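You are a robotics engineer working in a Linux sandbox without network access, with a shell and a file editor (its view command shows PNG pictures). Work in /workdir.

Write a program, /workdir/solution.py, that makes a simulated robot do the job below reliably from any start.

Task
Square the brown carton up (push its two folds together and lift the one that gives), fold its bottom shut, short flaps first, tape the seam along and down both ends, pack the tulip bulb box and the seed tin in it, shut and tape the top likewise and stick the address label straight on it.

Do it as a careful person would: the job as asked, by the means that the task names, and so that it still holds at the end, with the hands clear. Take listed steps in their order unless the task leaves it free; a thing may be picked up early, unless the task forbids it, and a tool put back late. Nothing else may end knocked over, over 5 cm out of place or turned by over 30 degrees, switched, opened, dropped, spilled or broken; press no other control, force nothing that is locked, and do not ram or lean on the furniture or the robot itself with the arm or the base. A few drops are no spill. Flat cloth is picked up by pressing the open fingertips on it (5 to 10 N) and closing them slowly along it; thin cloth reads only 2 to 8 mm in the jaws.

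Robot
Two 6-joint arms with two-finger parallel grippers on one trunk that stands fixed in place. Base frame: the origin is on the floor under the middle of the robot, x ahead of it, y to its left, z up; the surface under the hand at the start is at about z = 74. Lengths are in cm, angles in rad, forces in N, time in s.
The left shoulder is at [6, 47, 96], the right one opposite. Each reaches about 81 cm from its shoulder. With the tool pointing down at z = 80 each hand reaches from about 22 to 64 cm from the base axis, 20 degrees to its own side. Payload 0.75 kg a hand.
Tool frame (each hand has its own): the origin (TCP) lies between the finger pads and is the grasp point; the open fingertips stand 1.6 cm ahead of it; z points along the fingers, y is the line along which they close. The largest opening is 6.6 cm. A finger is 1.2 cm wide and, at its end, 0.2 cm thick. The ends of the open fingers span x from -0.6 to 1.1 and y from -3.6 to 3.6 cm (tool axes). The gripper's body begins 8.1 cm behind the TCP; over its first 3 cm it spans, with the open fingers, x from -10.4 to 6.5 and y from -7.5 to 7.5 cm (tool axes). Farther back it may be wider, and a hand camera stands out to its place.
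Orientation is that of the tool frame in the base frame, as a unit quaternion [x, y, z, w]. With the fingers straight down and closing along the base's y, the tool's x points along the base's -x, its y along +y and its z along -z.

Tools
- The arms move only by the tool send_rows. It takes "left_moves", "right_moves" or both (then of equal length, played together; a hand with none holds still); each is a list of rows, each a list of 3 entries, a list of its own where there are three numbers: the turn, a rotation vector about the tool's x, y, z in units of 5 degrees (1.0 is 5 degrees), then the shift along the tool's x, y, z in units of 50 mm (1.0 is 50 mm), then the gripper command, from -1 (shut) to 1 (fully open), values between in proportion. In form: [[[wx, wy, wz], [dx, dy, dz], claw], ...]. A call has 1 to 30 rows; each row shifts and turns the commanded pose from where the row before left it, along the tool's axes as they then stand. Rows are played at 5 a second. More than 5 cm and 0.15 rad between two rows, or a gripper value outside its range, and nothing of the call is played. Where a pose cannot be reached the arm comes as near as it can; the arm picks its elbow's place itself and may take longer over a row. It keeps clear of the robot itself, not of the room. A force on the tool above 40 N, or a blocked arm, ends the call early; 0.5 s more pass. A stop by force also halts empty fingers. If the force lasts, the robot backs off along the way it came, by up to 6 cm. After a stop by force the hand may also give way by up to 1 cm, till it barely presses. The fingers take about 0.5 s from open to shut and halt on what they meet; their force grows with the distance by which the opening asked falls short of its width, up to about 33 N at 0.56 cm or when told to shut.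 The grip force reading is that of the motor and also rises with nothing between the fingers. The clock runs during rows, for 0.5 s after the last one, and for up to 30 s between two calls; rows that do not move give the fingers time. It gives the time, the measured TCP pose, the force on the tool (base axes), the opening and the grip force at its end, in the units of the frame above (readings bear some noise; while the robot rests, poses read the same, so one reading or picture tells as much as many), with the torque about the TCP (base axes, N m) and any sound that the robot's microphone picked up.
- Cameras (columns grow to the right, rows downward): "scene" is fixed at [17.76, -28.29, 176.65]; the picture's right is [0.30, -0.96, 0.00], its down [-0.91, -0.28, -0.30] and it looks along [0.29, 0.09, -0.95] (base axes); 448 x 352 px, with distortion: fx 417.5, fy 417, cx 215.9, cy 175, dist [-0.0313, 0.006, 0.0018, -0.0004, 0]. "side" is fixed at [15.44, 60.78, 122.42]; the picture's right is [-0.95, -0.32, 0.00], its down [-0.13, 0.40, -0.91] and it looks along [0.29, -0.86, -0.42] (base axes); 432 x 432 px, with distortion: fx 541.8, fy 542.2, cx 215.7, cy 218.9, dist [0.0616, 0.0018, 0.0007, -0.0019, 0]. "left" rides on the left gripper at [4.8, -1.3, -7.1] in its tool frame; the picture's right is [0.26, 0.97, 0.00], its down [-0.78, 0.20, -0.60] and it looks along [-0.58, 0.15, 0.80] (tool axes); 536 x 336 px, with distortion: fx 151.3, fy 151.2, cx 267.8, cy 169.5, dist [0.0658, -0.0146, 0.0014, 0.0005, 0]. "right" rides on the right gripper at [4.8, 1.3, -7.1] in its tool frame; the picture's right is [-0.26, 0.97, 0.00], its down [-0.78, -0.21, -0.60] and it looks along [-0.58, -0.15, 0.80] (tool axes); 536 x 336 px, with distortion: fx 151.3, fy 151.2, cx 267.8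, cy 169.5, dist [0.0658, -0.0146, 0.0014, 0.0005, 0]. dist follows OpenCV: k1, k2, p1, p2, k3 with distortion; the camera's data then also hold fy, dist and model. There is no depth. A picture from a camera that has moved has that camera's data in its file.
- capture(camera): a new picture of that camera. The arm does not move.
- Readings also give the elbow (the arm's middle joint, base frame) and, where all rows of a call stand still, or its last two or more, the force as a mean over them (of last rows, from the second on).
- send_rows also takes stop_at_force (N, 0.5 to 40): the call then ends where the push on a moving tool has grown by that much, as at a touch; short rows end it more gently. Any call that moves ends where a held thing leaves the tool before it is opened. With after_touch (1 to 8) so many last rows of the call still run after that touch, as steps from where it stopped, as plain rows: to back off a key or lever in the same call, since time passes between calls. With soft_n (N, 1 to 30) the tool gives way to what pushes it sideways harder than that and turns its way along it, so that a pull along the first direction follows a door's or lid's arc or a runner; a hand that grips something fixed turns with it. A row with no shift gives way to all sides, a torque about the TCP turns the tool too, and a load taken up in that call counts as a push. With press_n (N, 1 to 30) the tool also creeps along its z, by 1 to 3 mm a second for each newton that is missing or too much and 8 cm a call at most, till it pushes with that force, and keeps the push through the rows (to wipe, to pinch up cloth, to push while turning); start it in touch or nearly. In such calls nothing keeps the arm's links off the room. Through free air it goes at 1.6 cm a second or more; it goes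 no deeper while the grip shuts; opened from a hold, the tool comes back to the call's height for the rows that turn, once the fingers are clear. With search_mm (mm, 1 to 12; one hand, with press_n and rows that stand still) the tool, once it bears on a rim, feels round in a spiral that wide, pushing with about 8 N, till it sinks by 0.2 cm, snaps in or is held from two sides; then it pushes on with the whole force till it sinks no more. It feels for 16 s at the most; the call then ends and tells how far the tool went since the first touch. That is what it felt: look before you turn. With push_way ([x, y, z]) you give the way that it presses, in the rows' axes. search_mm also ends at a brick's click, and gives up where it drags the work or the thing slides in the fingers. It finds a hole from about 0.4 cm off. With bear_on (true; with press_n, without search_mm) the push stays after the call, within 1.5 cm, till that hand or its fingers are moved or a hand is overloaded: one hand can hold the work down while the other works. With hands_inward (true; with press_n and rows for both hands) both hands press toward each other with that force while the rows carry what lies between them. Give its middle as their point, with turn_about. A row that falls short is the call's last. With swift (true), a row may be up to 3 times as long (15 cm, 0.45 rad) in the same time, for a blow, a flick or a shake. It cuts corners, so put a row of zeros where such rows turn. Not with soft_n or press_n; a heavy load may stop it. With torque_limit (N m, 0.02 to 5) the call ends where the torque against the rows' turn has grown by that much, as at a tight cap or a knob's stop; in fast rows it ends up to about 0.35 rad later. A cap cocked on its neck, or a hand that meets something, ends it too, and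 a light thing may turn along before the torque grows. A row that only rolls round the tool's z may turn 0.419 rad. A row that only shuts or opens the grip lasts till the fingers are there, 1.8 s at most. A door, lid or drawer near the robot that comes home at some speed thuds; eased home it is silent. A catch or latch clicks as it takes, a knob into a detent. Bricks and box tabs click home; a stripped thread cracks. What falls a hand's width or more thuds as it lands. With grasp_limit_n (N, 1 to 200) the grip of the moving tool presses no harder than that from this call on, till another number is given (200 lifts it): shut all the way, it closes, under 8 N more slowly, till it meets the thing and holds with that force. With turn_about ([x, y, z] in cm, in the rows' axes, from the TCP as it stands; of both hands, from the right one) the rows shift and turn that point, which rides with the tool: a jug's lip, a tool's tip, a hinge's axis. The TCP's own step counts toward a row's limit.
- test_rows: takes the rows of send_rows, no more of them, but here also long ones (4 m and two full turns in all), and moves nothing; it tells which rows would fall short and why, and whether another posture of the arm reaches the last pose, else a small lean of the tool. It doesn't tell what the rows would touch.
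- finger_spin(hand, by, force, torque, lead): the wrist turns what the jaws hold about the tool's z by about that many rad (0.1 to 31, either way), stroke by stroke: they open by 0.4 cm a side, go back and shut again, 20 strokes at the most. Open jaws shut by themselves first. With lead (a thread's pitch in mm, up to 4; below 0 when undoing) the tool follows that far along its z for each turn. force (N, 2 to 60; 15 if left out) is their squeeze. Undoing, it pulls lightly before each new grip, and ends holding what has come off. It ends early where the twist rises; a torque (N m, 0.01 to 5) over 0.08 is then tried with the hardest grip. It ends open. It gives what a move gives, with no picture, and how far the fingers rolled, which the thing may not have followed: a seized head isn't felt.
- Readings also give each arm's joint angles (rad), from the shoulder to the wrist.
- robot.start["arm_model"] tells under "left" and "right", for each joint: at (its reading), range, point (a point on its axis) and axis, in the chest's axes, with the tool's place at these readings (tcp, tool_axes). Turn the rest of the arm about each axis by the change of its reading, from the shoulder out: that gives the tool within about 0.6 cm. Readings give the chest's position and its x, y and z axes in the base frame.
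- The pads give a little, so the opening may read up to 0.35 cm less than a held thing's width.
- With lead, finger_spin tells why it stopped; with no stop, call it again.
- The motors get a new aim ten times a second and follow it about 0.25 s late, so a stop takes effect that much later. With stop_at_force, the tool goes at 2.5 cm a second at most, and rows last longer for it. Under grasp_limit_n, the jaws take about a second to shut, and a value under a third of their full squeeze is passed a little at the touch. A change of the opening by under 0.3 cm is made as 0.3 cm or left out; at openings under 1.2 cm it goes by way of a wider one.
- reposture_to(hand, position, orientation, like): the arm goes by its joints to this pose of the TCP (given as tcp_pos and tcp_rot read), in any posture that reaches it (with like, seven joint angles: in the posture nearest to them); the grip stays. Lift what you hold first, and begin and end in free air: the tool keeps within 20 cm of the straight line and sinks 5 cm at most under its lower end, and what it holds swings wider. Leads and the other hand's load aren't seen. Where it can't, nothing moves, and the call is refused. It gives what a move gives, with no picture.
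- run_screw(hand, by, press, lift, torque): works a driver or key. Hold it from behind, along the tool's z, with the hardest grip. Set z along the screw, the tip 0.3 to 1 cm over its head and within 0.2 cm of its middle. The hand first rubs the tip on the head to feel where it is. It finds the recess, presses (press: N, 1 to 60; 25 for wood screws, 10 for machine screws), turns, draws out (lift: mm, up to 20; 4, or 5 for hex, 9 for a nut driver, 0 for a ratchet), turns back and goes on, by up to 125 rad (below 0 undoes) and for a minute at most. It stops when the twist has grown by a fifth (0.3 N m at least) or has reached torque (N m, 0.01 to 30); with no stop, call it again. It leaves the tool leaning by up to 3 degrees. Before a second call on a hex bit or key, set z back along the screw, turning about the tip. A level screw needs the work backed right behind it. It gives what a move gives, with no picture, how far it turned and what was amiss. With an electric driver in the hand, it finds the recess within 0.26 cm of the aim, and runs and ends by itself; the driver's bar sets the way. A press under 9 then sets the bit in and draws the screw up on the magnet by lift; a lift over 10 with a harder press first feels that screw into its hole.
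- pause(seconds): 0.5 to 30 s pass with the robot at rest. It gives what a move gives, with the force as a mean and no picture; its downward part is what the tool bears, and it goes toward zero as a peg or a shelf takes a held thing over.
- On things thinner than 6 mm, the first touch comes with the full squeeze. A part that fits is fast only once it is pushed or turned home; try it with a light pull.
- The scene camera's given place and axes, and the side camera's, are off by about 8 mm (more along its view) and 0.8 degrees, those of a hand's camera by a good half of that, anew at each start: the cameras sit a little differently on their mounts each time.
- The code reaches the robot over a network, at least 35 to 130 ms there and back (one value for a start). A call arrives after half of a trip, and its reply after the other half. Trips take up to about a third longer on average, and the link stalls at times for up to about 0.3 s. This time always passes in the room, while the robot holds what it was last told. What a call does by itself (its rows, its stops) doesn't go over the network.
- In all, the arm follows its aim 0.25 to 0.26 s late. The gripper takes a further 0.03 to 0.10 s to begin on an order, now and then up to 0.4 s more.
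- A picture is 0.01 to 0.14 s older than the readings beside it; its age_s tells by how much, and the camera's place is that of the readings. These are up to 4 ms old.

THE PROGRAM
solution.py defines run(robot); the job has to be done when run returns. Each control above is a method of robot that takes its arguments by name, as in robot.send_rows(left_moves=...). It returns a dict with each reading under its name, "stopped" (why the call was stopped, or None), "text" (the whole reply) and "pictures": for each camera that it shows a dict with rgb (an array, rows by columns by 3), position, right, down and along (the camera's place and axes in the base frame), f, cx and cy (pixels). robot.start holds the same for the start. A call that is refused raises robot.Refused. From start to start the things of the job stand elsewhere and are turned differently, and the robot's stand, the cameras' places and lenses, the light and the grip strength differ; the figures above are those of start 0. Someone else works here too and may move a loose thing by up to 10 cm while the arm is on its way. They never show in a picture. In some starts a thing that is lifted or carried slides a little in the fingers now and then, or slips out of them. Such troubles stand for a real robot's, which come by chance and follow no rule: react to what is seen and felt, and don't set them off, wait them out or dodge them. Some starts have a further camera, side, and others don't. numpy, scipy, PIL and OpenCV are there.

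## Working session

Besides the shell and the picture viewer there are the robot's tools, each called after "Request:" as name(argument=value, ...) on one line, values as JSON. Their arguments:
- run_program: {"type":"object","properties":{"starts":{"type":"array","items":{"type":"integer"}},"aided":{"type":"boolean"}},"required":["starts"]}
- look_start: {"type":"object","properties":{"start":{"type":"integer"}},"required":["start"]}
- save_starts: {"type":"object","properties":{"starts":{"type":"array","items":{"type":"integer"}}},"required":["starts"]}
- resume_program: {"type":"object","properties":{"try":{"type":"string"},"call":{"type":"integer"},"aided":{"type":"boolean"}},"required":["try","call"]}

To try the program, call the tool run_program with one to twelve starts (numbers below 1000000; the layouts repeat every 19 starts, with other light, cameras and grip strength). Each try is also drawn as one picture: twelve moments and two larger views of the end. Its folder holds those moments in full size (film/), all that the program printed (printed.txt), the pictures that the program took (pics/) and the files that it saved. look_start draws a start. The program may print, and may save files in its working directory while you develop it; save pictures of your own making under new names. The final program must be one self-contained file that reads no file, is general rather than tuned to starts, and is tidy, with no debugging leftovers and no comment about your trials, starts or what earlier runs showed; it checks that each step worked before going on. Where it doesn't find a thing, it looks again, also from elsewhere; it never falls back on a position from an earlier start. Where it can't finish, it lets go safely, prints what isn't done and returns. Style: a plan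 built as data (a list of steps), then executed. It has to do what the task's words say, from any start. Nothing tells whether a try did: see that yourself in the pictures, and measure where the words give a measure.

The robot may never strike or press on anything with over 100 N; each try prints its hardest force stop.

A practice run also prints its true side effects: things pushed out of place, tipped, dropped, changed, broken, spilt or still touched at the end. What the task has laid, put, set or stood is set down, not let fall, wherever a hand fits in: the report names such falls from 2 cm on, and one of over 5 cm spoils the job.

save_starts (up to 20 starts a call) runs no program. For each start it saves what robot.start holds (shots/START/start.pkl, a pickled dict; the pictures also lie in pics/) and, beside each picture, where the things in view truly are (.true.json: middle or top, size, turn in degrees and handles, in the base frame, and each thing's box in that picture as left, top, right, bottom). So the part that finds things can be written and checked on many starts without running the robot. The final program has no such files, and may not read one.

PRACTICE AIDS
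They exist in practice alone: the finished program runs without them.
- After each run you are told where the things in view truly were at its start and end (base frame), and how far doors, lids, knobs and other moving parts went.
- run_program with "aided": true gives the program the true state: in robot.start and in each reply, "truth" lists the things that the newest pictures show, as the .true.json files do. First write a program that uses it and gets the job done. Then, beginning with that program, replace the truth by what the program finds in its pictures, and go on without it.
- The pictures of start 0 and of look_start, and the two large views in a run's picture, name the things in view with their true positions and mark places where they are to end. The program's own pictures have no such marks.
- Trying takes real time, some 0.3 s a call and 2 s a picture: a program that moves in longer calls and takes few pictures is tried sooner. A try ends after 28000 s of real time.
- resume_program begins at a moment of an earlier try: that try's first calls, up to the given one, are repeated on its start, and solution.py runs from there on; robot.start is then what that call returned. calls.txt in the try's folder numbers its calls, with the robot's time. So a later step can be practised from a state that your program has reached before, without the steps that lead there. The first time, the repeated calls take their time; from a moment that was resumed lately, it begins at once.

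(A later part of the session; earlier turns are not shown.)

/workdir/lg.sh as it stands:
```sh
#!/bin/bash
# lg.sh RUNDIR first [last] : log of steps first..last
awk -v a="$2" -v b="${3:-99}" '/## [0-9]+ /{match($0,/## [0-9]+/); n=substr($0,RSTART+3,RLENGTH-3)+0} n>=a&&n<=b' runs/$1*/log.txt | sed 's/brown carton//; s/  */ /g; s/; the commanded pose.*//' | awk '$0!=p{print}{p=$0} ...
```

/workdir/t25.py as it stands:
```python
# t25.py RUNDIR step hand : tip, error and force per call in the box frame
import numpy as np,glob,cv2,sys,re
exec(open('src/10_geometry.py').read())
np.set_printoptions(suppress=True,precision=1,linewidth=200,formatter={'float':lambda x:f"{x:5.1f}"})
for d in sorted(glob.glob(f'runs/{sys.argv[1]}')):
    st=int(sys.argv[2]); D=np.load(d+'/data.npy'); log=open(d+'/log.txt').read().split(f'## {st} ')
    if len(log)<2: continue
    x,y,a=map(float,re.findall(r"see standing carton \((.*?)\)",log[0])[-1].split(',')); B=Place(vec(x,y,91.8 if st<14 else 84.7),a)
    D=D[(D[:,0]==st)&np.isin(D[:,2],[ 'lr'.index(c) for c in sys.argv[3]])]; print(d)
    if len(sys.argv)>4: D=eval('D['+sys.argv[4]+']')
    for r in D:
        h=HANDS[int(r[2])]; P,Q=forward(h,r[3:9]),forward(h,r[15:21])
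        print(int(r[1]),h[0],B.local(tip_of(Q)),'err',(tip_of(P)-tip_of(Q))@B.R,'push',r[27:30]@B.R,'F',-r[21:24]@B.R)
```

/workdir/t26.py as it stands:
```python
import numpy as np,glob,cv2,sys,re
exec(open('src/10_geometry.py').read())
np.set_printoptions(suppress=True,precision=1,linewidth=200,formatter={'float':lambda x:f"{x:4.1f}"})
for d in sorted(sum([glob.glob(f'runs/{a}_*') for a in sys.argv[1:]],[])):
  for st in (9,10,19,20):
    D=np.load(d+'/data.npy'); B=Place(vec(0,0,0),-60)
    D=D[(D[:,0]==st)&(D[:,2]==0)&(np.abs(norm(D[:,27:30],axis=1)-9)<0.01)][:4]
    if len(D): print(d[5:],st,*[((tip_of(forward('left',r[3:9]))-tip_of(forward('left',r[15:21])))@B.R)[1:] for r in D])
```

Request:
run_program(starts=[20,32,36,37,41,44,46,49], aided=true)

```text
start 20: the program ran to its end; ended at 793 s after 521 calls; force stops 0; side effects: none; picture: runs/105_start20/film.png
truly, at the start (base frame, cm): brown carton middle [45.0, -22.0, 74.2], turned -90.0 degrees; tulip bulb box middle [40.5, -3.3, 77.5], turned -2.0 degrees; brown carton inside top [40.5, -22.0, 81.8], turned -90.0 degrees; seed tin middle [47.4, 8.4, 77.7], turned -31.0 degrees; address label middle [59.0, 1.5, 81.5], turned -90.0 degrees; brown carton left bottom flap middle [36.5, -19.0, 74.8], turned to 0.0 degrees (shut 90.0, open 0.0); brown carton front bottom flap middle [36.1, -22.0, 74.2], turned to 0.0 degrees (shut 90.0, open 0.0); brown carton left wall middle [45.0, -19.0, 74.8], turned to 2.0 degrees (shut 90.0, open 0.0); brown carton back bottom flap middle [36.1, -37.0, 75.1], turned to 0.0 degrees (shut 90.0, open 0.0); label feeder middle [61.6, 1.5, 77.7], turned -90.0 degrees; brown carton back wall middle [45.0, -37.0, 75.1], turned to 178.0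 degrees (shut 90.0, open 0.0); brown carton right bottom flap middle [36.5, -40.0, 74.4], turned to -0.0 degrees (shut 90.0, open 0.0); brown carton left top flap middle [53.5, -19.0, 74.8], turned to 0.0 degrees (shut 90.0, open 0.0); brown carton front top flap middle [53.9, -22.0, 74.2], turned to 0.0 degrees (shut 90.0, open 0.0); brown carton right wall middle [45.0, -40.0, 74.4], turned to 2.0 degrees (shut 90.0, open 0.0); brown carton back top flap middle [53.9, -37.0, 75.1], turned to 0.0 degrees (shut 90.0, open 0.0)
truly, at the end (base frame, cm): brown carton middle [47.1, -5.2, 79.2], turned -60.0 degrees; tulip bulb box middle [40.6, -9.7, 78.0], turned 30.0 degrees; brown carton inside top [40.5, -9.1, 74.8], turned -60.0 degrees; seed tin middle [39.4, -3.8, 78.5], turned 89.0 degrees; address label middle [59.0, 1.5, 81.5], turned -90.0 degrees
truly, parts that move: brown carton left bottom flap turns from 90 (shut) to 0 (open) degrees: 0 at the start, 0 to 91.7 on the way, 89.8 at the end; brown carton front bottom flap turns from 90 (shut) to 0 (open) degrees: 0 at the start, 0 to 90.4 on the way, 90.1 at the end; brown carton left wall turns from 90 (shut) to 0 (open) degrees: 2 at the start, 2 to 135 on the way, 89.5 at the end; brown carton back bottom flap turns from 90 (shut) to 0 (open) degrees: 0 at the start, -6.6 to 90.4 on the way, 90.1 at the end; brown carton back wall turns from 90 (shut) to 0 (open) degrees: 178 at the start, 45 to 178 on the way, 90.5 at the end; brown carton right bottom flap turns from 90 (shut) to 0 (open) degrees: -0 at the start, -0 to 142.4 on the way, 89.8 at the end; brown carton left top flap turns from 90 (shut) to 0 (open) degrees: 0 at the start, -1.4 to 0 on the way, -1.4 at the end; brown carton front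 top flap turns from 90 (shut) to 0 (open) degrees: 0 at the start, -1.5 to 2.6 on the way, 1.3 at the end
Trouble with 'slide the carton to where both arms reach it': the carton did not come along
Trouble with 'slide the carton to where both arms reach it': the carton did not come along
Trouble with 'slide the carton to where both arms reach it': the carton did not come along
GAVE UP at 17

start 32: the program ran to its end; ended at 461 s after 285 calls; force stops 0; side effects: none; picture: runs/105_start32/film.png
truly, at the start (base frame, cm): brown carton middle [30.0, -22.0, 74.2], turned -90.0 degrees; tulip bulb box middle [24.3, -0.1, 77.5], turned -107.0 degrees; brown carton inside top [25.5, -22.0, 81.8], turned -90.0 degrees; seed tin middle [35.9, 10.0, 77.7], turned -171.0 degrees; address label middle [44.0, 1.5, 81.5], turned -90.0 degrees; label feeder middle [46.6, 1.5, 77.7], turned -90.0 degrees; brown carton left top flap middle [38.5, -19.0, 74.8], turned to 0.0 degrees (shut 90.0, open 0.0); brown carton left wall middle [30.0, -19.0, 74.8], turned to 2.0 degrees (shut 90.0, open 0.0); brown carton back top flap middle [38.9, -37.0, 75.1], turned to 0.0 degrees (shut 90.0, open 0.0); brown carton back wall middle [30.0, -37.0, 75.1], turned to 178.0 degrees (shut 90.0, open 0.0); brown carton right top flap middle [38.5, -40.0, 74.4], turned to -0.0 degrees (shut 90.0, open 0.0); brown carton front top flap middle [38.9, -22.0, 74.2], turned to 0.0 degrees (shut 90.0, open 0.0); brown carton right wall middle [30.0, -40.0, 74.4], turned to 2.0 degrees (shut 90.0, open 0.0); brown carton left bottom flap middle [21.5, -19.0, 74.8], turned to 0.0 degrees (shut 90.0, open 0.0); brown carton back bottom flap middle [21.1, -37.0, 75.1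], turned to 0.0 degrees (shut 90.0, open 0.0); brown carton front bottom flap middle [21.1, -22.0, 74.2], turned to 0.0 degrees (shut 90.0, open 0.0)
truly, at the end (base frame, cm): tulip bulb box middle [45.9, 17.9, 77.5], turned -106.0 degrees; brown carton inside top [33.7, 2.2, 88.1], turned 89.0 degrees; seed tin middle [38.1, 26.0, 77.7], turned -168.0 degrees; address label middle [44.0, 1.5, 81.5], turned -90.0 degrees; brown carton right wall middle [29.8, 13.3, 86.2], turned to 87.0 degrees (shut 90.0, open 0.0); red tape gun middle [33.9, -60.1, 76.9], turned 10.0 degrees; brown carton right top flap middle [22.1, 13.3, 82.6], turned to 1.4 degrees (shut 90.0, open 0.0); brown carton right bottom flap middle [34.9, 9.5, 88.8], turned to 73.5 degrees (shut 90.0, open 0.0); brown carton back wall middle [26.5, 3.0, 93.2], turned to 93.0 degrees (shut 90.0, open 0.0); brown carton back top flap middle [18.4, 3.1, 89.4], turned to 0.4 degrees (shut 90.0, open 0.0); brown carton back bottom flap middle [34.5, 2.9, 97.0], turned to -1.3 degrees (shut 90.0, open 0.0)
truly, parts that move: brown carton left top flap turns from 90 (shut) to 0 (open) degrees: 0 at the start, 0 to 4.9 on the way, 1.2 at the end; brown carton left wall turns from 90 (shut) to 0 (open) degrees: 2 at the start, 2 to 135 on the way, 87 at the end; brown carton back top flap turns from 90 (shut) to 0 (open) degrees: 0 at the start, -3.3 to 1.1 on the way, 0.4 at the end; brown carton back wall turns from 90 (shut) to 0 (open) degrees: 178 at the start, 45 to 178 on the way, 93 at the end; brown carton right top flap turns from 90 (shut) to 0 (open) degrees: -0 at the start, -0 to 1.4 on the way, 1.4 at the end; brown carton front top flap turns from 90 (shut) to 0 (open) degrees: 0 at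 the start, -3.9 to 5.3 on the way, 2.1 at the end; brown carton right wall turns from 90 (shut) to 0 (open) degrees: 2 at the start, 2 to 135 on the way, 87 at the end; brown carton left bottom flap turns from 90 (shut) to 0 (open) degrees: 0 at the start, 0 to 91.7 on the way, 52 at the end
Trouble with 'slide the flat carton to where there is room': the flat carton did not come along
Trouble with 'fold the bottom's far long flap': the far flap is jammed
Trouble with 'fold the bottom's short flaps': the standing carton is not to be seen
GAVE UP at 8

start 36: the program ran to its end; ended at 563 s after 345 calls; force stops 0; side effects: order carton front bottom is still touched; picture: runs/105_start36/film.png
truly, at the start (base frame, cm): brown carton middle [30.2, -12.2, 74.2], turned -66.0 degrees; tulip bulb box middle [31.0, 6.0, 77.5], turned 15.0 degrees; brown carton inside top [26.1, -14.0, 81.8], turned -66.0 degrees; seed tin middle [22.3, 15.3, 77.7], turned -105.0 degrees; address label middle [36.1, 19.0, 81.5], turned -54.0 degrees; label feeder middle [38.2, 20.5, 77.7], turned -54.0 degrees; brown carton back top flap middle [44.4, -22.3, 75.1], turned to 0.0 degrees (shut 90.0, open 0.0); brown carton back wall middle [36.2, -25.9, 75.1], turned to 178.0 degrees (shut 90.0, open 0.0); brown carton front top flap middle [38.3, -8.6, 74.2], turned to 0.0 degrees (shut 90.0, open 0.0); brown carton right top flap middle [45.2, -25.2, 74.4], turned to -0.0 degrees (shut 90.0, open 0.0); brown carton right wall middle [37.5, -28.7, 74.4], turned to 2.0 degrees (shut 90.0, open 0.0); brown carton left top flap middle [36.7, -6.0, 74.8], turned to 0.0 degrees (shut 90.0, open 0.0); brown carton left wall middle [28.9, -9.5, 74.8], turned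 to 2.0 degrees (shut 90.0, open 0.0); brown carton back bottom flap middle [28.1, -29.5, 75.1], turned to 0.0 degrees (shut 90.0, open 0.0); brown carton right bottom flap middle [29.7, -32.1, 74.4], turned to -0.0 degrees (shut 90.0, open 0.0); brown carton front bottom flap middle [22.0, -15.8, 74.2], turned to 0.0 degrees (shut 90.0, open 0.0)
truly, at the end (base frame, cm): brown carton middle [30.8, -8.1, 78.9], turned -64.0 degrees; tulip bulb box middle [31.7, 33.7, 77.5], turned 16.0 degrees; brown carton inside top [29.9, -8.5, 87.7], turned -64.0 degrees; seed tin middle [23.8, 23.9, 77.7], turned -101.0 degrees; address label middle [36.1, 19.0, 81.5], turned -54.0 degrees; red tape gun middle [37.8, -53.2, 76.9], turned 11.0 degrees; label feeder middle [38.2, 20.5, 77.7], turned -54.0 degrees
truly, parts that move: brown carton back top flap turns from 90 (shut) to 0 (open) degrees: 0 at the start, -0.9 to 2.5 on the way, -0.4 at the end; brown carton back wall turns from 90 (shut) to 0 (open) degrees: 178 at the start, 45 to 178 on the way, 91.2 at the end; brown carton front top flap turns from 90 (shut) to 0 (open) degrees: 0 at the start, -2.3 to 6.4 on the way, 2.8 at the end; brown carton right top flap turns from 90 (shut) to 0 (open) degrees: -0 at the start, -0 to 0.5 on the way, 0.5 at the end; brown carton right wall turns from 90 (shut) to 0 (open) degrees: 2 at the start, 2 to 135 on the way, 88.8 at the end; brown carton left top flap turns from 90 (shut) to 0 (open) degrees: 0 at the start, -0.2 to 0 on the way, -0.2 at the end; brown carton left wall turns from 90 (shut) to 0 (open) degrees: 2 at the start, 2 to 135 on the way, 88.9 at the end; brown carton back bottom flap turns from 90 (shut) to 0 (open) degrees: 0 at the start, -7.5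 to 24.3 on the way, 0.4 at the end
Trouble with 'slide the flat carton to where there is room': the flat carton did not come along
Trouble with 'push the folds together and lift one': the fold did not give
Trouble with 'fold the bottom's far long flap': the far flap is jammed
Trouble with 'fold the bottom's short flaps': the standing carton is not to be seen
GAVE UP at 8

start 37: the program ran to its end; ended at 636 s after 370 calls; force stops 0; side effects: none; picture: runs/105_start37/film.png
truly, at the start (base frame, cm): tulip bulb box middle [32.2, 11.3, 77.5], turned 59.0 degrees; brown carton inside top [41.2, -13.7, 81.8], turned -91.0 degrees; seed tin middle [40.0, 24.0, 77.7], turned -132.0 degrees; address label middle [56.7, 6.3, 81.5], turned -70.0 degrees; brown carton left bottom flap middle [37.2, -10.6, 74.8], turned to 0.0 degrees (shut 90.0, open 0.0); brown carton front bottom flap middle [36.7, -13.6, 74.2], turned to 0.0 degrees (shut 90.0, open 0.0); brown carton left wall middle [45.7, -10.8, 74.8], turned to 2.0 degrees (shut 90.0, open 0.0); brown carton back bottom flap middle [36.4, -28.6, 75.1], turned to 0.0 degrees (shut 90.0, open 0.0); brown carton right bottom flap middle [36.8, -31.6, 74.4], turned to -0.0 degrees (shut 90.0, open 0.0); brown carton back wall middle [45.3, -28.8, 75.1], turned to 178.0 degrees (shut 90.0, open 0.0); label feeder middle [59.2, 7.2, 77.7], turned -70.0 degrees; brown carton left top flap middle [54.2, -11.0, 74.8], turned to 0.0 degrees (shut 90.0, open 0.0); brown carton right wall middle [45.3, -31.8, 74.4], turned to 2.0 degrees (shut 90.0, open 0.0); brown carton front top flap middle [54.5, -14.0, 74.2], turned to 0.0 degrees (shut 90.0, open 0.0); brown carton back top flap middle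 [54.2, -29.0, 75.1], turned to 0.0 degrees (shut 90.0, open 0.0)
truly, at the end (base frame, cm): brown carton middle [39.8, -0.2, 74.2], turned 93.0 degrees; tulip bulb box middle [53.6, 24.4, 77.5], turned 51.0 degrees; brown carton inside top [44.3, 0.0, 81.8], turned 93.0 degrees; seed tin middle [40.0, 24.0, 77.7], turned -131.0 degrees; address label middle [56.7, 6.3, 81.5], turned -70.0 degrees; brown carton right top flap middle [30.9, 10.0, 81.9], turned to 1.2 degrees (shut 90.0, open 0.0); brown carton right wall middle [39.4, 10.4, 81.9], turned to 90.5 degrees (shut 90.0, open 0.0)
truly, parts that move: brown carton left bottom flap turns from 90 (shut) to 0 (open) degrees: 0 at the start, 0 to 91.6 on the way, 51 at the end; brown carton front bottom flap turns from 90 (shut) to 0 (open) degrees: 0 at the start, -3.6 to 0.8 on the way, 0.5 at the end; brown carton left wall turns from 90 (shut) to 0 (open) degrees: 2 at the start, 2 to 135 on the way, 90.5 at the end; brown carton back bottom flap turns from 90 (shut) to 0 (open) degrees: 0 at the start, -10.6 to 15 on the way, -1 at the end; brown carton right bottom flap turns from 90 (shut) to 0 (open) degrees: -0 at the start, -0 to 128 on the way, 72.4 at the end; brown carton back wall turns from 90 (shut) to 0 (open) degrees: 178 at the start, 45 to 178 on the way, 89.5 at the end; brown carton left top flap turns from 90 (shut) to 0 (open) degrees: 0 at the start, 0 to 0.2 on the way, 0.1 at the end; brown carton right wall turns from 90 (shut) to 0 (open) degrees: 2 at the start, 2 to 135 on the way, 90.5 at the end
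Trouble with 'stand the tulip bulb box out of the way': the tulip bulb box has been moved
Trouble with 'push the folds together and lift one': the fold did not give
Trouble with 'fold the bottom's far long flap': the far flap is jammed
Trouble with 'fold the bottom's far long flap': the fingers did not catch the short flaps
Trouble with 'fold the bottom's far long flap': the fingers did not catch the short flaps
GAVE UP at 9

start 41: the program ran to its end; ended at 1072 s after 740 calls; force stops 0; side effects: none; picture: runs/105_start41/film.png
truly, at the start (base frame, cm): brown carton middle [48.7, -15.8, 74.2], turned -101.0 degrees; tulip bulb box middle [36.4, 3.7, 77.5], turned 53.0 degrees; brown carton inside top [44.4, -15.0, 81.8], turned -101.0 degrees; seed tin middle [31.9, 22.2, 77.7], turned -168.0 degrees; address label middle [52.2, 4.2, 81.5], turned -99.0 degrees; label feeder middle [54.7, 3.8, 77.7], turned -99.0 degrees; brown carton left bottom flap middle [41.0, -11.2, 74.8], turned to 0.0 degrees (shut 90.0, open 0.0); brown carton front bottom flap middle [40.0, -14.1, 74.2], turned to 0.0 degrees (shut 90.0, open 0.0); brown carton back bottom flap middle [37.1, -28.8, 75.1], turned to 0.0 degrees (shut 90.0, open 0.0); brown carton left wall middle [49.3, -12.9, 74.8], turned to 2.0 degrees (shut 90.0, open 0.0); brown carton right bottom flap middle [36.9, -31.9, 74.4], turned to -0.0 degrees (shut 90.0, open 0.0); brown carton back wall middle [45.8, -30.6, 75.1], turned to 178.0 degrees (shut 90.0, open 0.0); brown carton right wall middle [45.2, -33.5, 74.4], turned to 2.0 degrees (shut 90.0, open 0.0); brown carton left top flap middle [57.7, -14.5, 74.8], turned to 0.0 degrees (shut 90.0, open 0.0); brown carton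 front top flap middle [57.5, -17.6, 74.2], turned to 0.0 degrees (shut 90.0, open 0.0); brown carton back top flap middle [54.6, -32.3, 75.1], turned to 0.0 degrees (shut 90.0, open 0.0)
truly, at the end (base frame, cm): tulip bulb box middle [39.0, -10.6, 77.8], turned 25.0 degrees; brown carton inside top [39.5, -10.2, 74.8], turned -62.0 degrees; seed tin middle [38.2, -4.9, 78.5], turned -51.0 degrees; address label middle [42.2, -8.7, 84.5], turned -154.0 degrees; red tape gun middle [44.2, -51.5, 76.9], turned 17.0 degrees
truly, parts that move: brown carton left bottom flap turns from 90 (shut) to 0 (open) degrees: 0 at the start, 0 to 92.6 on the way, 89.7 at the end; brown carton front bottom flap turns from 90 (shut) to 0 (open) degrees: 0 at the start, -1.4 to 90.3 on the way, 90 at the end; brown carton back bottom flap turns from 90 (shut) to 0 (open) degrees: 0 at the start, -9.9 to 90.3 on the way, 90 at the end; brown carton left wall turns from 90 (shut) to 0 (open) degrees: 2 at the start, 2 to 135 on the way, 89.4 at the end; brown carton right bottom flap turns from 90 (shut) to 0 (open) degrees: -0 at the start, -0 to 139.3 on the way, 89.7 at the end; brown carton back wall turns from 90 (shut) to 0 (open) degrees: 178 at the start, 45 to 178 on the way, 90.6 at the end; brown carton right wall turns from 90 (shut) to 0 (open) degrees: 2 at the start, 2 to 135 on the way, 89.4 at the end; brown carton left top flap turns from 90 (shut) to 0 (open) degrees: 0 at the start, -1.4 to 91.5 on the way, 90 at the end

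start 44: the program ran to its end; ended at 990 s after 691 calls; force stops 0; side effects: none; picture: runs/105_start44/film.png
truly, at the start (base frame, cm): brown carton middle [36.5, -21.0, 74.2], turned -82.0 degrees; tulip bulb box middle [28.7, 4.3, 77.5], turned -4.0 degrees; brown carton inside top [32.1, -21.6, 81.8], turned -82.0 degrees; seed tin middle [24.1, 14.9, 77.7], turned 22.0 degrees; address label middle [47.0, 12.0, 81.5], turned -66.0 degrees; brown carton back top flap middle [47.4, -34.6, 75.1], turned to 0.0 degrees (shut 90.0, open 0.0); brown carton back wall middle [38.6, -35.8, 75.1], turned to 178.0 degrees (shut 90.0, open 0.0); label feeder middle [49.3, 13.1, 77.7], turned -66.0 degrees; red tape gun middle [37.9, -54.7, 76.9], turned -5.0 degrees; brown carton back bottom flap middle [29.8, -37.0, 75.1], turned to 0.0 degrees (shut 90.0, open 0.0); brown carton front top flap middle [45.3, -19.7, 74.2], turned to 0.0 degrees (shut 90.0, open 0.0); brown carton left top flap middle [44.5, -16.8, 74.8], turned to 0.0 degrees (shut 90.0, open 0.0); brown carton left wall middle [36.1, -18.0, 74.8], turned to 2.0 degrees (shut 90.0, open 0.0); brown carton front bottom flap middle [27.7, -22.2, 74.2], turned to 0.0 degrees (shut 90.0, open 0.0); leaflet middle [71.9, -15.9, 87.3], turned -93.0 degrees; brown carton left bottom flap middle [27.7, -19.2, 74.8], turned to 0.0 degrees (shut 90.0, open 0.0)
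truly, at the end (base frame, cm): brown carton middle [43.3, -7.6, 79.2], turned -60.0 degrees; tulip bulb box middle [37.1, -12.0, 78.0], turned 29.0 degrees; brown carton inside top [36.7, -11.4, 74.8], turned -60.0 degrees; seed tin middle [35.2, -6.3, 78.5], turned 106.0 degrees; address label middle [39.8, -9.8, 84.5], turned -152.0 degrees; red tape gun middle [38.0, -54.6, 76.9], turned -1.0 degrees
truly, parts that move: brown carton back top flap turns from 90 (shut) to 0 (open) degrees: 0 at the start, -2.9 to 90.4 on the way, 90.2 at the end; brown carton back wall turns from 90 (shut) to 0 (open) degrees: 178 at the start, 45 to 178 on the way, 91.1 at the end; brown carton back bottom flap turns from 90 (shut) to 0 (open) degrees: 0 at the start, -11 to 90.3 on the way, 90 at the end; brown carton front top flap turns from 90 (shut) to 0 (open) degrees: 0 at the start, -0.2 to 90.3 on the way, 90.3 at the end; brown carton left top flap turns from 90 (shut) to 0 (open) degrees: 0 at the start, -1.4 to 92.1 on the way, 90 at the end; brown carton left wall turns from 90 (shut) to 0 (open) degrees: 2 at the start, 2 to 135 on the way, 88.9 at the end; brown carton front bottom flap turns from 90 (shut) to 0 (open) degrees: 0 at the start, -1.4 to 90.3 on the way, 90 at the end; brown carton left bottom flap turns from 90 (shut) to 0 (open) degrees: 0 at the start, 0 to 90.9 on the way, 89.7 at the end

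start 46: the program ran to its end; ended at 1014 s after 669 calls; force stops 0; side effects: none; picture: runs/105_start46/film.png
truly, at the start (base frame, cm): brown carton middle [38.8, -20.0, 74.2], turned -81.0 degrees; tulip bulb box middle [27.4, 3.6, 77.5], turned -33.0 degrees; brown carton inside top [34.4, -20.7, 81.8], turned -81.0 degrees; seed tin middle [31.5, 17.3, 77.7], turned -39.0 degrees; address label middle [48.3, 6.1, 81.5], turned -85.0 degrees; label feeder middle [50.9, 6.3, 77.7], turned -85.0 degrees; brown carton left wall middle [38.4, -17.0, 74.8], turned to 2.0 degrees (shut 90.0, open 0.0); brown carton left top flap middle [46.8, -15.8, 74.8], turned to 0.0 degrees (shut 90.0, open 0.0); brown carton back wall middle [41.1, -34.8, 75.1], turned to 178.0 degrees (shut 90.0, open 0.0); brown carton front top flap middle [47.6, -18.7, 74.2], turned to 0.0 degrees (shut 90.0, open 0.0); brown carton left bottom flap middle [30.0, -18.3, 74.8], turned to 0.0 degrees (shut 90.0, open 0.0); brown carton front bottom flap middle [30.1, -21.4, 74.2], turned to 0.0 degrees (shut 90.0, open 0.0); brown carton back top flap middle [49.9, -33.5, 75.1], turned to 0.0 degrees (shut 90.0, open 0.0); brown carton back bottom flap middle [32.3, -36.2, 75.1], turned to 0.0 degrees (shut 90.0, open 0.0); brown carton right top flap middle [49.9, -36.5, 74.4], turned to -0.0 degrees (shut 90.0, open 0.0); brown carton right bottom flap middle [33.1, -39.1, 74.4], turned to -0.0 degrees (shut 90.0, open 0.0)
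truly, at the end (base frame, cm): brown carton middle [43.7, -8.0, 79.2], turned -63.0 degrees; tulip bulb box middle [37.2, -11.9, 78.0], turned 27.0 degrees; brown carton inside top [36.9, -11.5, 74.8], turned -63.0 degrees; seed tin middle [35.9, -6.1, 78.5], turned 73.0 degrees; address label middle [40.0, -9.6, 84.6], turned -150.0 degrees; red tape gun middle [37.5, -54.8, 76.9], turned 0.0 degrees
truly, parts that move: brown carton left wall turns from 90 (shut) to 0 (open) degrees: 2 at the start, 2 to 135 on the way, 89.1 at the end; brown carton left top flap turns from 90 (shut) to 0 (open) degrees: 0 at the start, -1.4 to 91.7 on the way, 90 at the end; brown carton back wall turns from 90 (shut) to 0 (open) degrees: 178 at the start, 45 to 178 on the way, 90.9 at the end; brown carton front top flap turns from 90 (shut) to 0 (open) degrees: 0 at the start, -0.2 to 90.3 on the way, 90.3 at the end; brown carton left bottom flap turns from 90 (shut) to 0 (open) degrees: 0 at the start, 0 to 91.4 on the way, 89.7 at the end; brown carton front bottom flap turns from 90 (shut) to 0 (open) degrees: 0 at the start, 0 to 90.3 on the way, 90 at the end; brown carton back top flap turns from 90 (shut) to 0 (open) degrees: 0 at the start, -2.7 to 90.4 on the way, 90.2 at the end; brown carton back bottom flap turns from 90 (shut) to 0 (open) degrees: 0 at the start, -7.1 to 90.3 on the way, 90 at the end

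start 49: the program ran to its end; ended at 136 s after 88 calls; force stops 0; side effects: none; picture: runs/105_start49/film.png
truly, at the start (base frame, cm): brown carton middle [35.0, -27.0, 74.2], turned -90.0 degrees; tulip bulb box middle [38.7, -7.2, 77.5], turned -97.0 degrees; brown carton inside top [30.5, -27.0, 81.8], turned -90.0 degrees; seed tin middle [28.4, -9.9, 77.7], turned 46.0 degrees; address label middle [49.0, -3.5, 81.5], turned -90.0 degrees; brown carton left bottom flap middle [26.5, -24.0, 74.8], turned to 0.0 degrees (shut 90.0, open 0.0); label feeder middle [51.6, -3.5, 77.7], turned -90.0 degrees; brown carton left wall middle [35.0, -24.0, 74.8], turned to 2.0 degrees (shut 90.0, open 0.0); brown carton front bottom flap middle [26.1, -27.0, 74.2], turned to 0.0 degrees (shut 90.0, open 0.0); brown carton left top flap middle [43.5, -24.0, 74.8], turned to 0.0 degrees (shut 90.0, open 0.0); brown carton back bottom flap middle [26.1, -42.0, 75.1], turned to 0.0 degrees (shut 90.0, open 0.0); brown carton back wall middle [35.0, -42.0, 75.1], turned to 178.0 degrees (shut 90.0, open 0.0); brown carton right bottom flap middle [26.5, -45.0, 74.4], turned to -0.0 degrees (shut 90.0, open 0.0); brown carton right wall middle [35.0, -45.0, 74.4], turned to 2.0 degrees (shut 90.0, open 0.0); brown carton front top flap middle [43.9, -27.0, 74.2], turned to 0.0 degrees (shut 90.0, open 0.0); brown carton back top flap middle [43.9, -42.0, 75.1], turned to 0.0 degrees (shut 90.0, open 0.0)
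truly, at the end (base frame, cm): tulip bulb box middle [38.7, -7.2, 77.5], turned -97.0 degrees; brown carton inside top [30.5, -27.0, 81.8], turned -90.0 degrees; seed tin middle [28.4, -9.9, 77.7], turned 46.0 degrees; address label middle [49.0, -3.5, 81.5], turned -90.0 degrees; brown carton right bottom flap middle [26.5, -45.0, 74.4], turned to -0.0 degrees (shut 90.0, open 0.0); brown carton back bottom flap middle [26.1, -42.0, 75.1], turned to 0.0 degrees (shut 90.0, open 0.0); red tape gun middle [38.9, -65.1, 76.9], turned 10.0 degrees; brown carton right wall middle [35.0, -45.0, 74.4], turned to 2.0 degrees (shut 90.0, open 0.0); brown carton back wall middle [35.0, -42.0, 75.1], turned to 178.0 degrees (shut 90.0, open 0.0); brown carton right top flap middle [43.5, -45.0, 74.4], turned to -0.0 degrees (shut 90.0, open 0.0)
truly, parts that move: brown carton left bottom flap turns from 90 (shut) to 0 (open) degrees: 0 at the start, 0 to 0 on the way, 0 at the end; brown carton left wall turns from 90 (shut) to 0 (open) degrees: 2 at the start, 2 to 2 on the way, 2 at the end; brown carton front bottom flap turns from 90 (shut) to 0 (open) degrees: 0 at the start, 0 to 0 on the way, 0 at the end; brown carton left top flap turns from 90 (shut) to 0 (open) degrees: 0 at the start, 0 to 0 on the way, 0 at the end; brown carton back bottom flap turns from 90 (shut) to 0 (open) degrees: 0 at the start, 0 to 0 on the way, 0 at the end; brown carton back wall turns from 90 (shut) to 0 (open) degrees: 178 at the start, 178 to 178 on the way, 178 at the end; brown carton right bottom flap turns from 90 (shut) to 0 (open) degrees: -0 at the start, -0 to -0 on the way, -0 at the end; brown carton right wall turns from 90 (shut) to 0 (open) degrees: 2 at the start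, 2 to 2 on the way, 2 at the end
Trouble with 'find the things': the label is not to be seen
Trouble with 'find the things': the label is not to be seen
GAVE UP at 1
```

```bash
cd /workdir; for s in 32 36 37 41 44 46 20; do echo "--- $s"; W=140 ./lg.sh 105_start$s 8 9 | grep -A4 -B2 -m1 "## 9" | grep -v "^##\|^==\|l tip"| sed 's/\] \[[^]]*\] F/] F/; s/ez=.*//'; done; python3 t26.py 105;  W=140 ./lg.sh 105_start49 1 1 | head -5
```

```text
--- 32
 see standing carton (30.9,-11.3,-87) [ 2.2 2.2 0.3 53. 53. 0. -0.1] m=0.42 #229 | rightB=48 wall [-0.1 -8.1 -5.2] -0.3
 r tip [ 28.2 -11.4 90.4] err [ 0.19 -0.08 0.59] F [1. 2. 8.] w 4.77
 leftB=85 leftW=88 rightB=80 c=[ 30.6 -11.6 86.6] yaw=-87 
Trouble with 'fold the bottom's far long flap': the far flap is jammed
--- 36
 see standing carton (37.0,-11.9,-60) [ 1.5 6.1 -5. 53. 53. 0. 0. ] m=0.46 #271 | wall [ 0.1 -7.3 -5.2] -0.2
 r tip [ 34.7 -13.2 90.4] err [0.36 0.01 0.83] F [ 1. -2. 12.] w 4.98
 leftB=81 leftW=88 rightB=80 c=[ 37.8 -11.8 86.6] yaw=-59 
Trouble with 'fold the bottom's far long flap': the far flap is jammed
--- 37
 see standing carton (36.9,-11.7,-64) [ 0.2 3.5 -1.1 53. 53. 0.4 -0.1] m=0.40 #233 | wall [ 0. -7.8 -5.2] -0.8
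 r tip [ 34.5 -12.9 90.3] err [ 0.11 -0.11 0.17] F [ 0. -1. 10.] w 4.46
 leftB=84 leftW=88 rightB=80 c=[ 36.8 -11.6 86.6] yaw=-63 
Trouble with 'fold the bottom's far long flap': the far flap is jammed
--- 41
 see standing carton (36.8,-12.9,-59) [ 2.3 1.8 -6.5 53. 53. -0.1 0. ] m=0.51 #213 | wall [-0.6 -7.5 -5.2] 0.1
 r tip [ 34.5 -14.3 90.4] err [0.06 0. 0.71] F [ 0. -0. 8.] w 4.86
 leftB=82 leftW=88 rightB=85 c=[ 37. -12.8 86.6] yaw=-59 
--- 44
 see standing carton (36.8,-12.2,-60) [ 1.9 6.6 -6. 53. 53. 0. 0.6] m=0.46 #207 | wall [-0.9 -7.4 -5.2] -1.1
 r tip [ 34.5 -13.5 90.4] err [0.22 0.07 0.69] F [-0. 1. 7.] w 4.77
 leftB=85 leftW=88 rightB=84 c=[ 37. -11.6 86.6] yaw=-60 
--- 46
 see standing carton (37.6,-11.8,-61) [ 1. 6.5 0.1 53. 53. -0. 0.1] m=0.45 #194 | wall [-0.1 -7.8 -5.2] 0.0
 r tip [ 35.2 -13.1 90.3] err [ 0.14 -0. -0.02] F [ 0. -1. 7.] w 4.47
 leftB=85 leftW=89 rightB=84 c=[ 37.6 -11.7 86.6] yaw=-61 
--- 20
 see standing carton (39.7,-11.8,-60) [ 1.5 -4.2 9.3 53. 53. 0. -0.4] m=0.50 #205 | wall [-0.5 -8.4 -5.2] -1.0
 r tip [ 37.4 -13.2 90.4] err [ 0.4 -0.05 0.18] F [2. 2. 6.] w 5.15
 leftB=89 leftW=89 rightB=92 c=[ 38.8 -12.1 86.6] yaw=-59 
105_start20 9 [-0.5 -0.6] [-0.1  0.1] [-0.8 -0.3] [-0.7  0.1]
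105_start32 9 [ 0.7 -0.6] [ 2.3  0.8] [ 3.4  2.8]
105_start36 9 [ 1.6  0.3] [ 3.5  1.6] [ 3.7  3.4]
105_start37 9 [ 1.3 -0.0] [ 3.2  1.2] [ 4.3  3.1]
105_start41 9 [-0.5 -0.2] [ 0.3  0.1] [-0.8 -0.3] [ 0.0  0.2]
105_start41 19 [ 0.5 -0.7] [ 2.1  0.4] [-0.8 -0.6] [-0.5  0.1]
105_start44 9 [ 1.3 -0.8] [ 2.3  0.1] [-0.5 -0.6] [-0.1  0.3]
105_start44 19 [ 0.5 -0.9] [ 1.3 -0.2] [-0.9 -0.8] [-0.6  0.2]
105_start46 9 [-0.0 -0.3] [ 0.7  0.0] [-0.7 -0.5] [-0.4  0.1]
105_start46 19 [ 0.4 -0.5] [ 0.8  0.1] [-0.4 -0.7] [-0.2  0.0]
## 1 find the things
 see label (49.5,-3.4,-0) m=0.51 #57 err [0.5 0.1] -0
 see label (49.9,-3.5,1) m=0.47 #63 err [0.9 0. ] 1
 see label (49.0,-3.4,1) m=0.52 #67 err [0. 0.1] 1
Trouble with 'find the things': the label is not to be seen
```

```bash
cd /workdir && W=170 ./lg.sh 105_start37 8 9 | grep -A4 -m1 "jammed"; python3 t25.py 105_start37 9 lr | awk 'NR>16' | head -22; python3 t25.py 105_start36 9 lr '-10:'
```

```text
Trouble with 'fold the bottom's far long flap': the far flap is jammed
THUD ## 8 fold the bottom's short flaps
 see standing carton (35.2,-0.1,-87) [-0.2 0. 0.9 0.4 0. 0.3 0.2] m=0.41 #272 | wall [ 0.3 4.6 -17.5] 0.0
 l tip [34.8 6.3 95.9] err [-0.16 -0.34 0.25] [-0.2 -0. -0.4] F [-3. 3. -1.] w 6.59
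 r tip [35.5 -6.5 95.9] err [-0.28 0.41 0.21] [0.4 0.1 0.2] F [-3. -4. -2.] w 6.6
246 r [  0.2  -3.0   0.0] err [ -0.1  -0.1  -0.2] push [  0.0   0.0   0.0] F [  0.3  -0.8  -2.9]
247 r [  0.2  -3.0   0.0] err [ -0.1  -0.1  -0.2] push [  0.0   0.0   0.0] F [  0.0   0.1  -1.9]
248 r [  0.2  -3.0   0.0] err [  0.1  -0.0  -0.2] push [  0.0   0.0   0.0] F [ -1.7   0.5  -1.8]
249 r [  0.2  -3.0   0.0] err [  0.1  -0.0  -0.2] push [  0.0   0.0   0.0] F [ -0.9   0.8  -2.1]
250 r [  0.2  -3.0   0.0] err [  0.2   0.0  -0.2] push [  0.0   0.0   0.0] F [ -0.8   1.8  -2.3]
251 r [  0.2  -3.0   0.0] err [  0.2   0.0  -0.2] push [  0.0   0.0   0.0] F [  0.4  -1.4  -7.3]
252 r [  0.2  -3.0   0.0] err [  0.1  -0.1  -0.2] push [  0.0   0.0   0.0] F [ -0.3  -0.9  -2.3]
253 r [  0.2  -3.0   0.0] err [  0.2  -0.1  -0.2] push [  0.0   0.0   0.0] F [ -0.9   0.4  -4.3]
254 r [  0.2  -3.0  -1.3] err [  0.2   0.1   0.2] push [  0.0   0.0  -4.0] F [  0.2   0.2 -10.2]
255 l [-15.3  -1.5   2.0] err [  0.1   0.0  -0.1] push [  0.0   0.0   0.0] F [ -4.9  -1.7   1.8]
257 l [ -4.4  11.5   4.8] err [  0.1  -0.1  -0.1] push [  0.0   0.0   0.0] F [  5.3   2.7  -0.7]
258 l [ -4.4  11.5   4.8] err [ -0.1   0.0  -0.4] push [  0.0   0.0   0.0] F [ -6.3  -3.4   1.2]
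259 l [ -4.4  11.5   4.8] err [ -0.0   0.1  -0.2] push [  0.0   0.0   0.0] F [  0.2   0.2   3.6]
260 l [ -4.4  11.5   4.8] err [ -0.0   0.0  -0.1] push [  0.0   0.0   0.0] F [ -5.8  -3.1   0.0]
261 l [ -4.4  10.0   4.8] err [ -0.0   0.1  -0.2] push [  0.0   0.0   0.0] F [ -7.7  -3.6   1.0]
262 l [ -4.4   7.8   4.6] err [ -0.2   1.3  -0.0] push [  0.0  -8.5  -3.1] F [ -5.3 -11.3  -0.8]
263 l [ -4.4   5.5   3.3] err [ -0.3   3.2   1.2] push [  0.0  -6.4  -6.4] F [  4.9 -12.2  -9.2]
264 l [ -4.4   4.1   1.3] err [ -0.3   4.3   3.1] push [  0.0  -3.1  -8.5] F [ 17.0  -9.2 -26.4]
265 l [ -4.7   8.4   4.4] err [  0.0  -0.0   0.0] push [  0.0   0.0   0.0] F [ -1.8  -0.9   2.5]
265 r [  0.4  -3.2  -1.3] err [ -0.0  -0.2  -0.0] push [  0.0   0.0   0.0] F [ -1.3   2.3  -6.5]
266 l [ -9.0  10.2   8.3] err [  0.4  -2.7  -1.5] push [  0.0   0.0   0.0] F [-17.0   0.8  10.7]
267 r [  0.4  -3.2  -1.3] err [ -0.2  -0.2   0.0] push [  0.0   0.0   0.0] F [  1.4  -2.1  -2.3]
runs/105_start36
339 l [-55.0  12.2  12.2] err [ -0.0  -0.0  -0.1] push [  0.0   0.0   0.0] F [  0.9  -1.6  -3.1]
339 r [ 31.7 -40.1  14.6] err [ -0.2  -0.1   0.3] push [  0.0   0.0   0.0] F [ -2.0  -2.5  -0.5]
340 l [-55.9  11.4  14.2] err [ -0.1  -0.4   0.1] push [  0.0   0.0   0.0] F [ -0.5  -1.0  -1.8]
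341 l [-55.0  12.3  12.4] err [ -0.1  -0.2  -0.3] push [  0.0   0.0   0.0] F [  0.7   1.1   3.6]
342 l [-55.1  12.1  12.0] err [ -0.1  -0.1  -0.0] push [  0.0   0.0   0.0] F [ -2.8   0.6  -2.9]
342 r [ 31.5 -40.3  14.9] err [ -0.3  -0.1   0.4] push [  0.0   0.0   0.0] F [ -1.8  -0.3  -0.9]
343 l [-56.1  11.3  14.2] err [ -0.1  -0.2   0.1] push [  0.0   0.0   0.0] F [ -0.6  -1.5  -2.8]
344 l [-55.8  11.6  14.2] err [ -0.0  -0.1  -0.2] push [  0.0   0.0   0.0] F [  0.5   1.9   3.6]
344 r [ 31.9 -40.1  14.2] err [ -0.1  -0.1   0.0] push [  0.0   0.0   0.0] F [  0.1   1.1  -0.4]
345 l [-55.0  12.3  12.4] err [ -0.1  -0.0  -0.1] push [  0.0   0.0   0.0] F [  0.4   1.4   1.0]
```

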